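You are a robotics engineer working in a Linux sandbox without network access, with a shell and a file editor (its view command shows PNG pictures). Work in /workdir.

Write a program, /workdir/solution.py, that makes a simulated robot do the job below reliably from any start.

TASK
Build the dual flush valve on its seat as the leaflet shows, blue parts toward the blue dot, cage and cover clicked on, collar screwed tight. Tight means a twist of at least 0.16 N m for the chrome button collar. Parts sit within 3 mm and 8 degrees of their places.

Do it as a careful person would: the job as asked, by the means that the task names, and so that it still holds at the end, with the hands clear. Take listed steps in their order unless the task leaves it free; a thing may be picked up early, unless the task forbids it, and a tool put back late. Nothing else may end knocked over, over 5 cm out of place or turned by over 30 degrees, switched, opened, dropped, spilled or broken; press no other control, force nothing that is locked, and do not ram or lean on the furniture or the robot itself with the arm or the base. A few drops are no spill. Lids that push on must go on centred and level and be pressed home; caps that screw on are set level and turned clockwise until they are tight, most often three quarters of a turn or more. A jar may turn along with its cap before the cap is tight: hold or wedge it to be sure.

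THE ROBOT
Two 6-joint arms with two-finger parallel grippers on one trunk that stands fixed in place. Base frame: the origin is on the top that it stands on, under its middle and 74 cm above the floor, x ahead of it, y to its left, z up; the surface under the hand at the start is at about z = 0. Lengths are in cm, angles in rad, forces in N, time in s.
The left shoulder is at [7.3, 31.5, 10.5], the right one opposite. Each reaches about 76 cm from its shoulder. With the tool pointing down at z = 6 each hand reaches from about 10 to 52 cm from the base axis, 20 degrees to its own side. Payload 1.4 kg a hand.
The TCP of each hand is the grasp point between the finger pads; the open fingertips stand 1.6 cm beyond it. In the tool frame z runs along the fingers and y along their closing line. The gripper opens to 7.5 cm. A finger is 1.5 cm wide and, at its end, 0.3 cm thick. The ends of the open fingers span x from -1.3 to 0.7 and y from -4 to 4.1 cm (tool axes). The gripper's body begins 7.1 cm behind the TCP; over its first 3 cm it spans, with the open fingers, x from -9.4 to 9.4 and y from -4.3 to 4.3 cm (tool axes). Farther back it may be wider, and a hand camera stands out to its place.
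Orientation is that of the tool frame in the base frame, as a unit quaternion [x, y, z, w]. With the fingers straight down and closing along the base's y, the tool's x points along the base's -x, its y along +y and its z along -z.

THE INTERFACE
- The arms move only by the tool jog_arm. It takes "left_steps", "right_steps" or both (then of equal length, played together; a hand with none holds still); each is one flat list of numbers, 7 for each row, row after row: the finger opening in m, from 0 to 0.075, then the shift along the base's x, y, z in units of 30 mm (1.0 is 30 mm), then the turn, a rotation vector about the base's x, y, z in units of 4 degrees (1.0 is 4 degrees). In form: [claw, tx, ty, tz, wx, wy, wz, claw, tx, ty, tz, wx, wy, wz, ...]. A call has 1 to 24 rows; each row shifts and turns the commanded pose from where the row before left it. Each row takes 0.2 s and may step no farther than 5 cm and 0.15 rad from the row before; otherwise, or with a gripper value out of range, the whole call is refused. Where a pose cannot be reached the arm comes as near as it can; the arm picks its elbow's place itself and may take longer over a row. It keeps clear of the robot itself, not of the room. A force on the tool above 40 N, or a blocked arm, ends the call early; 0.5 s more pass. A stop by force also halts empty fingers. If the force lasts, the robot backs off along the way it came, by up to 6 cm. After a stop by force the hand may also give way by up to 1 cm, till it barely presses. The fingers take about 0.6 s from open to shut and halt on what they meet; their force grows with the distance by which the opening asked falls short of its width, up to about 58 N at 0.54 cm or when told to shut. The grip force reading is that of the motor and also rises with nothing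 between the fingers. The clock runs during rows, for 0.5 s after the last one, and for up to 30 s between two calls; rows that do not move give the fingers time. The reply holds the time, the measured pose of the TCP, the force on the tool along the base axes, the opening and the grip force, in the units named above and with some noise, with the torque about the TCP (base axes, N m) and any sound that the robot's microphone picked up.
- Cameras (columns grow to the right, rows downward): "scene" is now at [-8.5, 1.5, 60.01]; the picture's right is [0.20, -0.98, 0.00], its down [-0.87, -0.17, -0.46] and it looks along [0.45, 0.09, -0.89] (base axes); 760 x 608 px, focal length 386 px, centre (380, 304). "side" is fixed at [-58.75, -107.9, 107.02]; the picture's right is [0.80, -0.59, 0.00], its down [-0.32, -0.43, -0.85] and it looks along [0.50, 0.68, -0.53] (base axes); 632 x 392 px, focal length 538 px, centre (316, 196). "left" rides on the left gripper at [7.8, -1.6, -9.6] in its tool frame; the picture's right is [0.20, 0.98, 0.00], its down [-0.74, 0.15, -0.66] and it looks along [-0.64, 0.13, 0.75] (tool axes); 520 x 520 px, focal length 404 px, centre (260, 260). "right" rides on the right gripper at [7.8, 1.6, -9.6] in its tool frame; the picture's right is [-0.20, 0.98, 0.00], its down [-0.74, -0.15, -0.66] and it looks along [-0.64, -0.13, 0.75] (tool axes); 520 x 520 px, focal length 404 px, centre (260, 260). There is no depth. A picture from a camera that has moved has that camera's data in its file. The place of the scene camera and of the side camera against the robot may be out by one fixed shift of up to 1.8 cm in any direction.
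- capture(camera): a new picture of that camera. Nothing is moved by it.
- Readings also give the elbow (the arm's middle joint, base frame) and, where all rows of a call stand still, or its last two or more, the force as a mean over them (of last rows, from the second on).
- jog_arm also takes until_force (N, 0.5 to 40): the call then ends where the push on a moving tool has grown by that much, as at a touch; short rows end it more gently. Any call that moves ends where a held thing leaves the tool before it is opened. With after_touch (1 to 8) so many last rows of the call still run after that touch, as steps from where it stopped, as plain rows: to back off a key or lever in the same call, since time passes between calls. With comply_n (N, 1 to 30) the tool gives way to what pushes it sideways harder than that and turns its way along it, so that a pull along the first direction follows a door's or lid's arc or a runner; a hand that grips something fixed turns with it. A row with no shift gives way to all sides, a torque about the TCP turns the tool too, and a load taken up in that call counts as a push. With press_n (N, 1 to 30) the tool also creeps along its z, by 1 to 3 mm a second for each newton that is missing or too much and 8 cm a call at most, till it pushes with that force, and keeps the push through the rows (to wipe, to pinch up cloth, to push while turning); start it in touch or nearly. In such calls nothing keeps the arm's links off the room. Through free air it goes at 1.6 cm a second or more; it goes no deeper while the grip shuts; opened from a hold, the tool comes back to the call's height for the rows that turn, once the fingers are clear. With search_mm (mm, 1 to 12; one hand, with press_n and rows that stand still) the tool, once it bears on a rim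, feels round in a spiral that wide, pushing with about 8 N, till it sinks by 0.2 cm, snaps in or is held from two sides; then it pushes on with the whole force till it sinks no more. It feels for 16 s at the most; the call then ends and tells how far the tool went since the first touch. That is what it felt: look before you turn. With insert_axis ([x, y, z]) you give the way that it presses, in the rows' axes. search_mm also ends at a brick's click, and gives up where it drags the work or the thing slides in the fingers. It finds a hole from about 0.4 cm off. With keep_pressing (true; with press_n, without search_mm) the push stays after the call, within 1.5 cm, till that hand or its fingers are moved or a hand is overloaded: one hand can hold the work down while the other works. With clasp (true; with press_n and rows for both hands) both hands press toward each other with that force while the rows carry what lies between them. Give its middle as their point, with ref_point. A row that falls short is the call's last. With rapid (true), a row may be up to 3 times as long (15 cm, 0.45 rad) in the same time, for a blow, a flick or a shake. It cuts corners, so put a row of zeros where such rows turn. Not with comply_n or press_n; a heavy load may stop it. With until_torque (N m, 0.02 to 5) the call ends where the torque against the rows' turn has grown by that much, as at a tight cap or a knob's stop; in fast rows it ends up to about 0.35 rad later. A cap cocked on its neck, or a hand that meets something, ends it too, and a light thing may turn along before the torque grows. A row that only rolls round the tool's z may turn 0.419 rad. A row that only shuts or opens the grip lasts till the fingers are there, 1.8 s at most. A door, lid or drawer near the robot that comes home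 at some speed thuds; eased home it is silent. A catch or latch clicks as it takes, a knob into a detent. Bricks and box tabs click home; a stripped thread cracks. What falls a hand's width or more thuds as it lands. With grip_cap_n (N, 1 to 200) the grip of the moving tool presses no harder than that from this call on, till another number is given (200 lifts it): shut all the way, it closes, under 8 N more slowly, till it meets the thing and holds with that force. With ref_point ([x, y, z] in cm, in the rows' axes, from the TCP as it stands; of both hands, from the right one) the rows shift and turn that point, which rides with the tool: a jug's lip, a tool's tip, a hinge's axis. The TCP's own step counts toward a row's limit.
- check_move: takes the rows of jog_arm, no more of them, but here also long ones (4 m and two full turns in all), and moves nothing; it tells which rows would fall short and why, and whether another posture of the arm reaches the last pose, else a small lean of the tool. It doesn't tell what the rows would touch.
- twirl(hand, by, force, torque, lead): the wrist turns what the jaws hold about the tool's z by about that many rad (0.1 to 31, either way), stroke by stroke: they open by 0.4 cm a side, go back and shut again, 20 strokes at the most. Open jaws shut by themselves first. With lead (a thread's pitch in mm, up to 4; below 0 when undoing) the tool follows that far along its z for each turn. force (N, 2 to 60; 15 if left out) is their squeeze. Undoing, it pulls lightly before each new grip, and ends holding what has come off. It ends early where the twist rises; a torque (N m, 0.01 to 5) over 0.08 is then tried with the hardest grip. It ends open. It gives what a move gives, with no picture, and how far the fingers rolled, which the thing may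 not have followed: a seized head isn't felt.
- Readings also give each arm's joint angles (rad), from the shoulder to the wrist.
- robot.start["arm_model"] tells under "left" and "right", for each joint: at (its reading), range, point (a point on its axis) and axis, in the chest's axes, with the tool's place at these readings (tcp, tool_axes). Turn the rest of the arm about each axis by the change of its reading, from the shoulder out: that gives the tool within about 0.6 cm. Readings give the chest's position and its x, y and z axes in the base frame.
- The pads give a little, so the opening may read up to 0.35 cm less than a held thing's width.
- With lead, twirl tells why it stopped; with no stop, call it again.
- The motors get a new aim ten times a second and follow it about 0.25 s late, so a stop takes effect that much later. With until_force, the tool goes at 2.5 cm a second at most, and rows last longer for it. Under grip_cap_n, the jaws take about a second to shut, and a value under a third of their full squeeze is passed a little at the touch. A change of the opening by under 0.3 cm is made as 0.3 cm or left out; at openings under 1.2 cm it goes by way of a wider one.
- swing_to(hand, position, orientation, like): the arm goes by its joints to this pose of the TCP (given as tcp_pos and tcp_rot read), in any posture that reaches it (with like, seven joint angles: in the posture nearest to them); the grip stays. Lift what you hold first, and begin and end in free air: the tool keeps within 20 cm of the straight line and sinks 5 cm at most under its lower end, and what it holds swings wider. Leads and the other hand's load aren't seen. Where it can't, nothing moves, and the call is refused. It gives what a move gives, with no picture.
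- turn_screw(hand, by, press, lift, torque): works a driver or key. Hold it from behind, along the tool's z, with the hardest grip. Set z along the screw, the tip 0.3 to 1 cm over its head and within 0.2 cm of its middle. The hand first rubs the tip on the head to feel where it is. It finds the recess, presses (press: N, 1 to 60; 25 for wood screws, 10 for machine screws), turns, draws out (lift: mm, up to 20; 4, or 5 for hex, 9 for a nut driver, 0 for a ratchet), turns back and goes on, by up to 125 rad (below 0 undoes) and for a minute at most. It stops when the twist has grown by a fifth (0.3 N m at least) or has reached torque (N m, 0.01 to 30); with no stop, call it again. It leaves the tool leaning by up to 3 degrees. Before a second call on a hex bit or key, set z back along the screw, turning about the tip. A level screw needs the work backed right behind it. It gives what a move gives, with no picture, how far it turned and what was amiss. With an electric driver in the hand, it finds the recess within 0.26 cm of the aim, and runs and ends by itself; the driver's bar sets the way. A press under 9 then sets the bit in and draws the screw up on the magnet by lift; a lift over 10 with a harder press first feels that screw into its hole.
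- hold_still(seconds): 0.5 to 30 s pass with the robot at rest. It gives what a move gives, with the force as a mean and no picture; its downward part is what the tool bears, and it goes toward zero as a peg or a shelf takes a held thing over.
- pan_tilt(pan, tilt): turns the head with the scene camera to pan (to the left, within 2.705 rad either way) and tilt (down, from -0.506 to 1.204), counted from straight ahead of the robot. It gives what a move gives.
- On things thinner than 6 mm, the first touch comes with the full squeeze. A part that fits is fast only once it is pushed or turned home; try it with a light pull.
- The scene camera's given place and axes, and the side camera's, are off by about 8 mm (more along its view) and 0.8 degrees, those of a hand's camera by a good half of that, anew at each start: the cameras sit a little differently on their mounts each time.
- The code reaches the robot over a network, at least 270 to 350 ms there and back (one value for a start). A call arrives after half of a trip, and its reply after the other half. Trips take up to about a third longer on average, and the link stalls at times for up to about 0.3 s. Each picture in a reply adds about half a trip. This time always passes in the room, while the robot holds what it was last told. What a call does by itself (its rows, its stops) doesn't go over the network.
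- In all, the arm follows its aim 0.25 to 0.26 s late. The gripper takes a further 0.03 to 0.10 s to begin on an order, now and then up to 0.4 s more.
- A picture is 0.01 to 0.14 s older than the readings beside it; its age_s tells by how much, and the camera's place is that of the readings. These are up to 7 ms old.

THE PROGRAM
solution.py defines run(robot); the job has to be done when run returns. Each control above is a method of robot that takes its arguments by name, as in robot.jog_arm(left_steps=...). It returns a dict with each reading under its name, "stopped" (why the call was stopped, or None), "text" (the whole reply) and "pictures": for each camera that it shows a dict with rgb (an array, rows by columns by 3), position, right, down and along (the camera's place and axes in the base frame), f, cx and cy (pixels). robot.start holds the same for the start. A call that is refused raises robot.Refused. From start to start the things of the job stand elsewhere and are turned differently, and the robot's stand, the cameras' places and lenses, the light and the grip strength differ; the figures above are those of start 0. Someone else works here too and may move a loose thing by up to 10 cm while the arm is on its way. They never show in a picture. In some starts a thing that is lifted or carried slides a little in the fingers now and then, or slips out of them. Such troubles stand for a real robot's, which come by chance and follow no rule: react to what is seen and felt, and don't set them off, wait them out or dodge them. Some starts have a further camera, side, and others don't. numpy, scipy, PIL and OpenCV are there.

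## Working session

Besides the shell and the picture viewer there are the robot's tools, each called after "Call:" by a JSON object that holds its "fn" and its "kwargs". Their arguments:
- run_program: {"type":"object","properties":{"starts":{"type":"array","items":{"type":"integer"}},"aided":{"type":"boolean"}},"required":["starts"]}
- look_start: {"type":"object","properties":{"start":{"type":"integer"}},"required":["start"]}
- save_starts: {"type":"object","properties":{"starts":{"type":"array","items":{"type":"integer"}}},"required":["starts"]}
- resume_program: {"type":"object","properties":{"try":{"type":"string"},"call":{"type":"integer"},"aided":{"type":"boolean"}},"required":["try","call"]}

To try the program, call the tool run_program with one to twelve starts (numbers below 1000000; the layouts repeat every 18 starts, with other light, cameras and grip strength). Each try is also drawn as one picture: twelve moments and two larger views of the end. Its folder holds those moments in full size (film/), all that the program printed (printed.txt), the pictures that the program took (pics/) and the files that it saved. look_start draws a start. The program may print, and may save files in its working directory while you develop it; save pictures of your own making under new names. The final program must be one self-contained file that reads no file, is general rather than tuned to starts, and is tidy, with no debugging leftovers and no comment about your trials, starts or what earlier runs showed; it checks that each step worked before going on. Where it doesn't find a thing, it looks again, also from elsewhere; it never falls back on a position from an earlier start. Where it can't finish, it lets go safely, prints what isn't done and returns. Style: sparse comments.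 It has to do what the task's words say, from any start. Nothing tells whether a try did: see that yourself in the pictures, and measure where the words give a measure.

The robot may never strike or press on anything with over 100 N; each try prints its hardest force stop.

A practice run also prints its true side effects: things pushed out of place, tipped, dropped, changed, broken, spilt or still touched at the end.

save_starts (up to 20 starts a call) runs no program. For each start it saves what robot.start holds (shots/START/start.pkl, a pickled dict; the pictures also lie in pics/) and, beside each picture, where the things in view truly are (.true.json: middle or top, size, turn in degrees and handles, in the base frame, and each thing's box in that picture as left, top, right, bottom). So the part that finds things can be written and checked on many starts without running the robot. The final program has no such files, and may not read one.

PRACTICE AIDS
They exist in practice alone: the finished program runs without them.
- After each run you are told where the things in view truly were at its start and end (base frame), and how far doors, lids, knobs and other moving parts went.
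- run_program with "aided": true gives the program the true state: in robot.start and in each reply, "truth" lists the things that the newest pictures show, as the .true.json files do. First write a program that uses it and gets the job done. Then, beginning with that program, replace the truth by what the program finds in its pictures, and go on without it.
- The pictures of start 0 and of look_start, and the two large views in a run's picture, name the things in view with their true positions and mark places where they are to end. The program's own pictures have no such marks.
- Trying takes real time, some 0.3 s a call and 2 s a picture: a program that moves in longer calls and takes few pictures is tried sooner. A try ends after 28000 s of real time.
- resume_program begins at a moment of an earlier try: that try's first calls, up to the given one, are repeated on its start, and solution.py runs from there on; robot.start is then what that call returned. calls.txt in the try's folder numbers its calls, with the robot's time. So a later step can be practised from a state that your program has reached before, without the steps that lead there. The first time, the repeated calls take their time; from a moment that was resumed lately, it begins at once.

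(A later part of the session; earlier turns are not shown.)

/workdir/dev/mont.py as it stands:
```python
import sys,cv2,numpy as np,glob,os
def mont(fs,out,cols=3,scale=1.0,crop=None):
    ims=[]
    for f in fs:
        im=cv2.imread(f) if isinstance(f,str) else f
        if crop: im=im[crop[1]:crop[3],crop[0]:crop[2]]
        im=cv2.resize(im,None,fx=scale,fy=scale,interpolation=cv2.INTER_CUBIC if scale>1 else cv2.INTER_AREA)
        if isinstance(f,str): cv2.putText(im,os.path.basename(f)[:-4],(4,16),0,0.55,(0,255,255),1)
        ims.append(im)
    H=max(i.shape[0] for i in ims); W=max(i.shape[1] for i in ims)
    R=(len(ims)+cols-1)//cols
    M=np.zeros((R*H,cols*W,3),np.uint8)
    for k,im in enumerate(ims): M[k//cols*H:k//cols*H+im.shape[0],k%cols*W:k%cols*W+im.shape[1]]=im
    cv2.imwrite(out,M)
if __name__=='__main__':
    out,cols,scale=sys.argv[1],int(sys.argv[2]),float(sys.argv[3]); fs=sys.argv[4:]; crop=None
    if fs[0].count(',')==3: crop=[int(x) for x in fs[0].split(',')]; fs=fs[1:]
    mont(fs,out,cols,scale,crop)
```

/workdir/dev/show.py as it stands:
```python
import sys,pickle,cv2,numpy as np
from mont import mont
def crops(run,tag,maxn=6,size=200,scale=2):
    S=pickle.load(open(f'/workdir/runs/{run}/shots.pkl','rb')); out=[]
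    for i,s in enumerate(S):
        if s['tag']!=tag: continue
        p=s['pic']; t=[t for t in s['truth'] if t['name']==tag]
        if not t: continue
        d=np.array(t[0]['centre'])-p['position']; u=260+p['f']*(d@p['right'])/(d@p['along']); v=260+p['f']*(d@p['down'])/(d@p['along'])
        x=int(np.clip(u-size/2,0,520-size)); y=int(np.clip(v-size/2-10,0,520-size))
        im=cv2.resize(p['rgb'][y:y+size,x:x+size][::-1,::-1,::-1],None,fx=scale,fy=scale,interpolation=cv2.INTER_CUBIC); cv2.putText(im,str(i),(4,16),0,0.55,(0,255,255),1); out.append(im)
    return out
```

View /workdir/v/a.png

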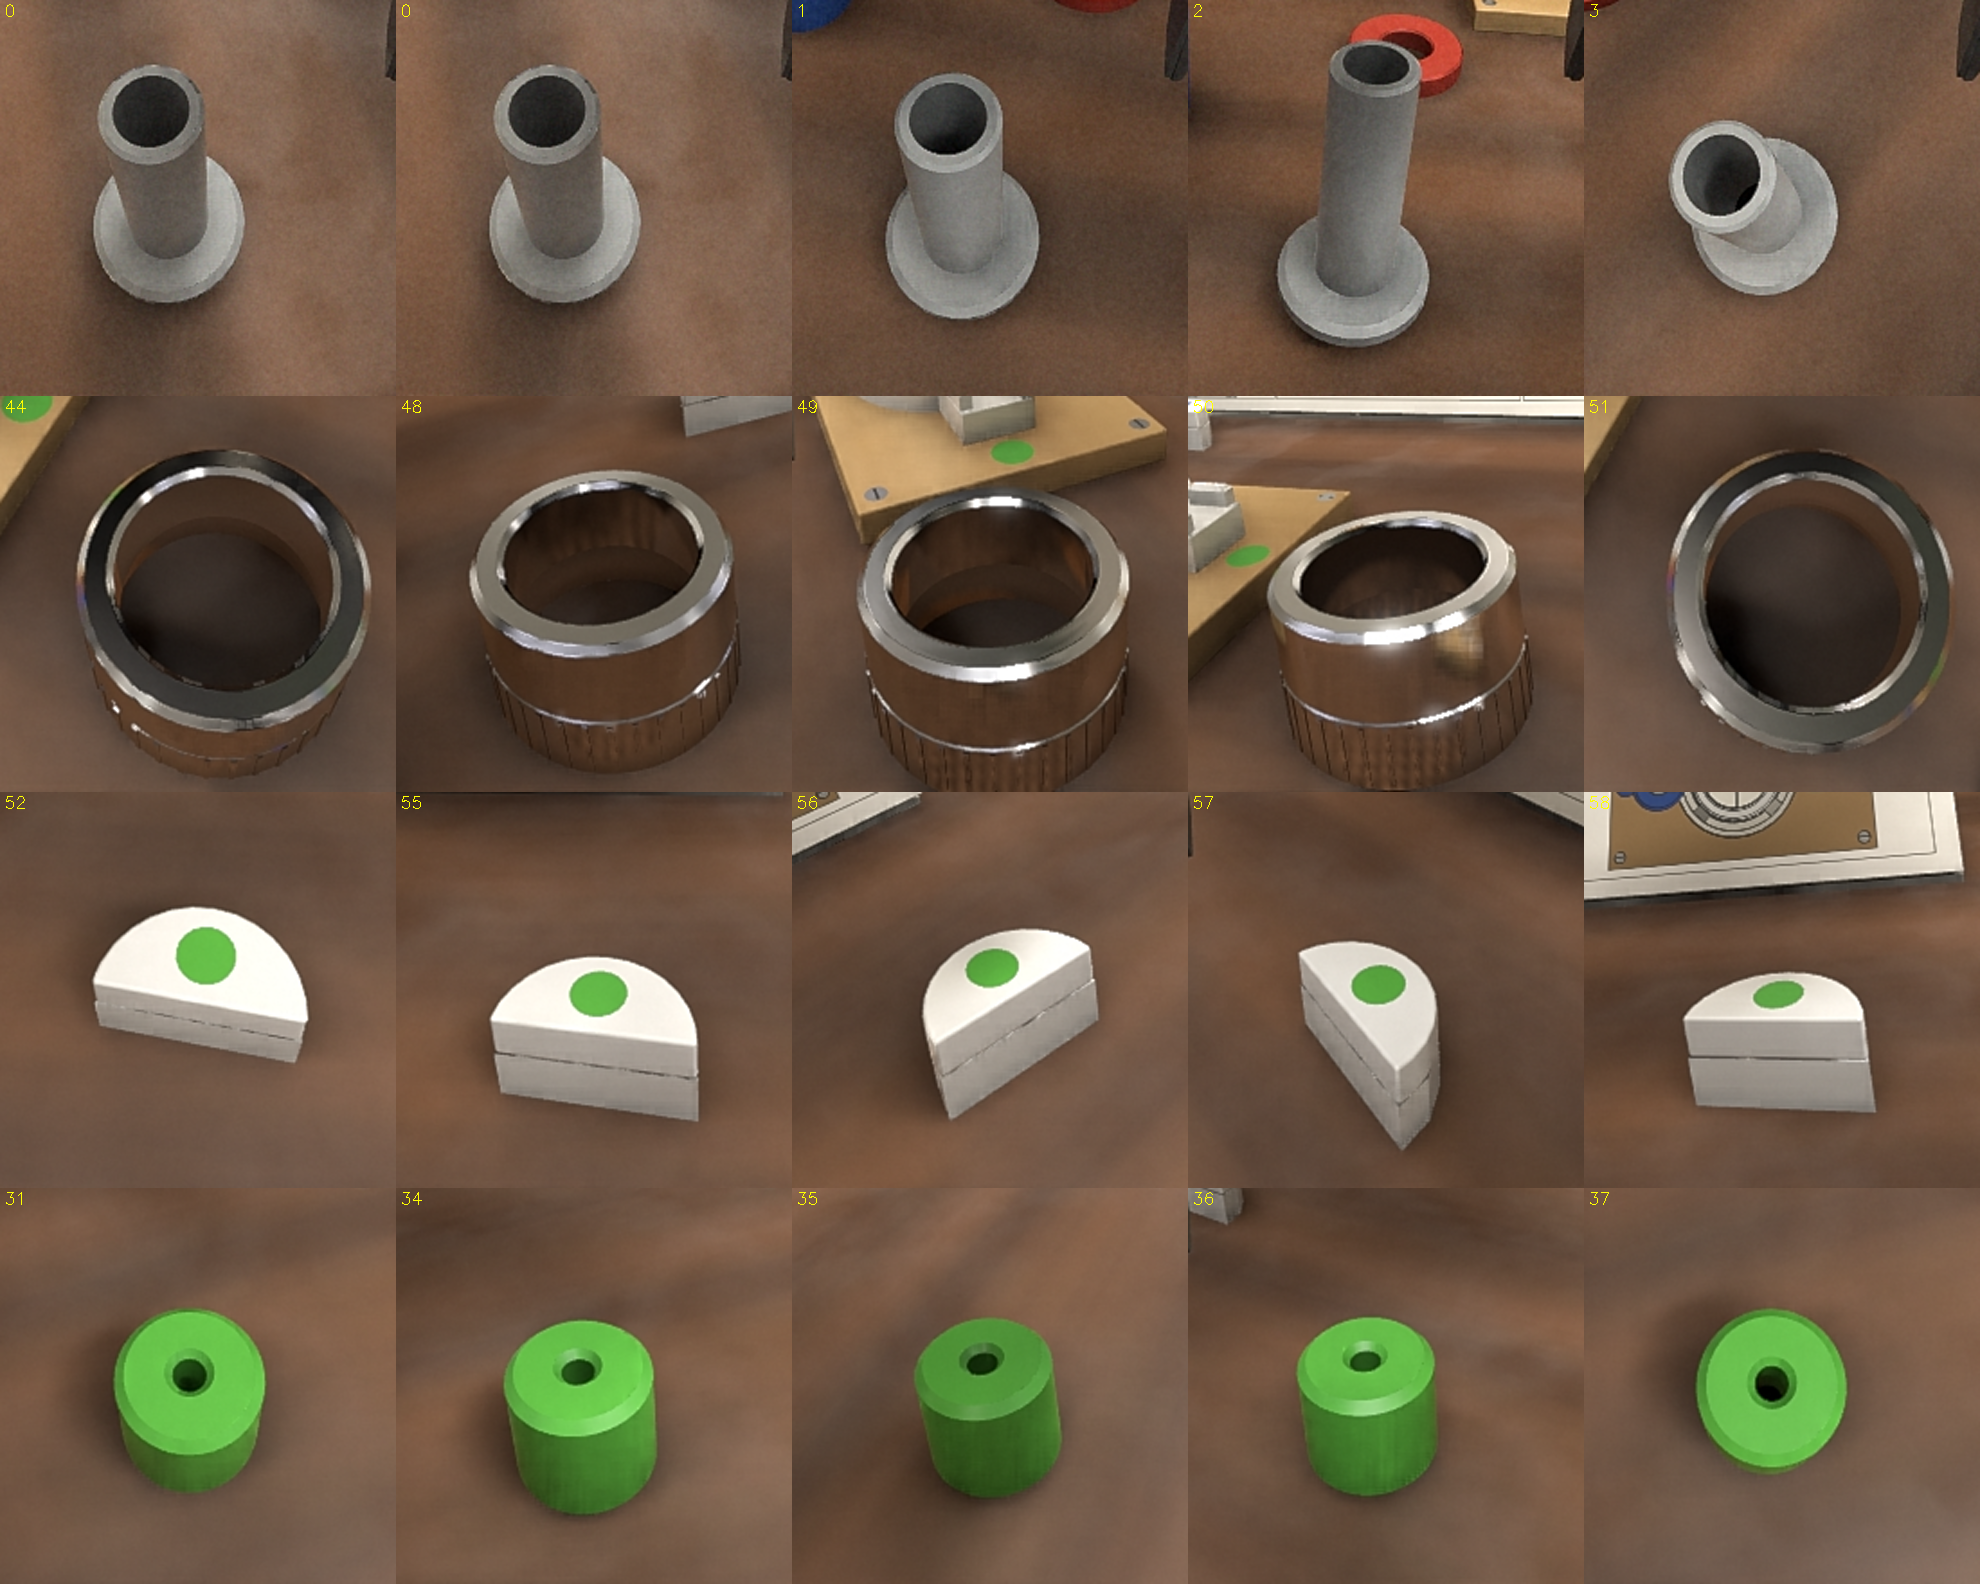

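View /workdir/v/b.png

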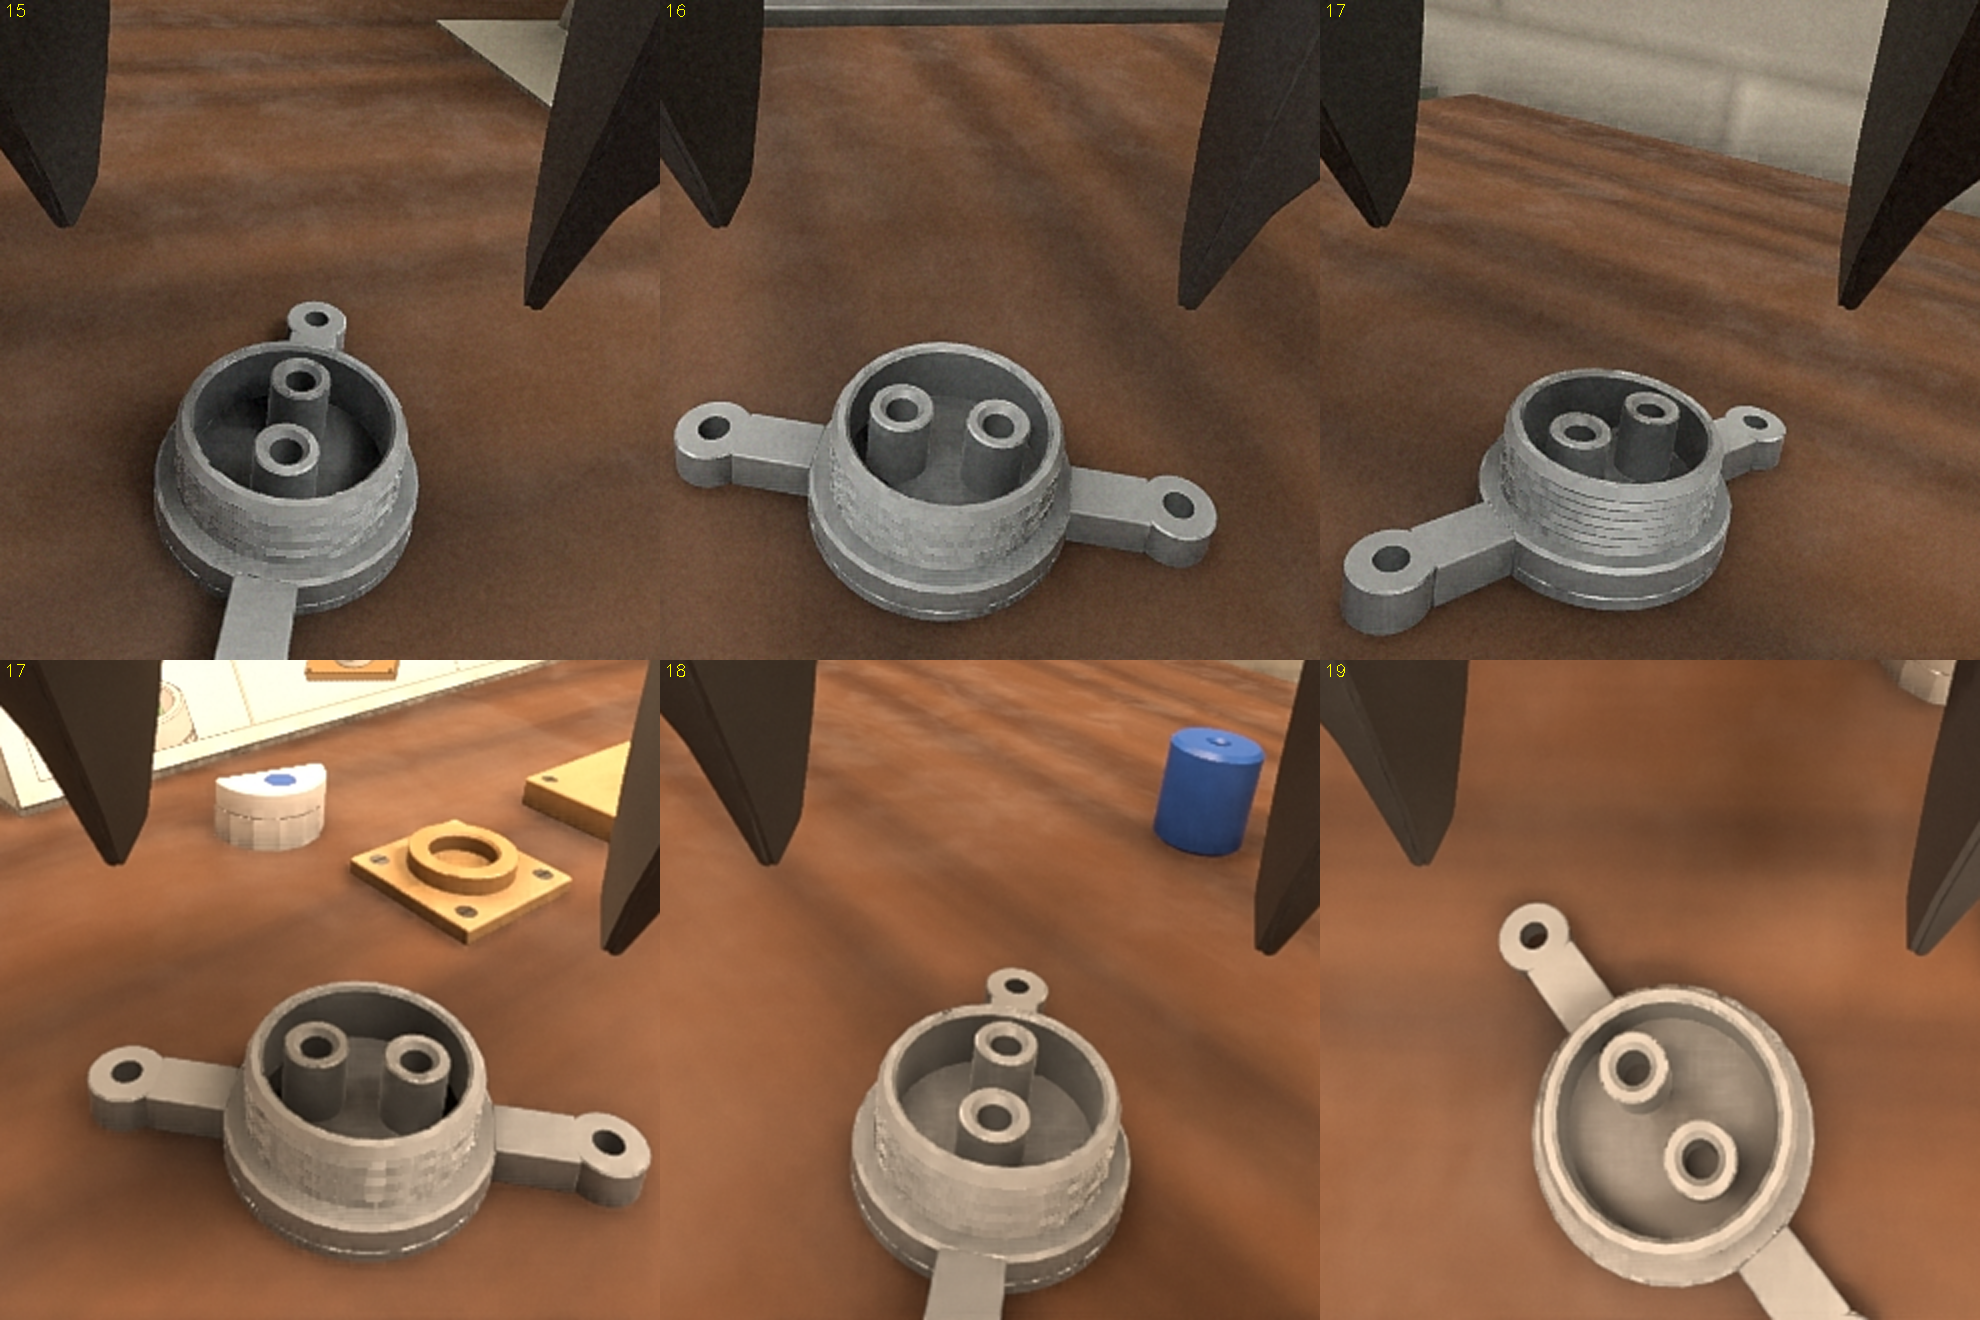

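```bash
cd /workdir/dev; python3 -c "
from show import *
a=crops('005_start10','valve cage',size=340,scale=1.5); b=crops('005_start13','valve cage',size=340,scale=1.5); print(len(a),len(b))
mont((a+b)[:12],'../v/b.png',4)
"
```

```text
6 5
```

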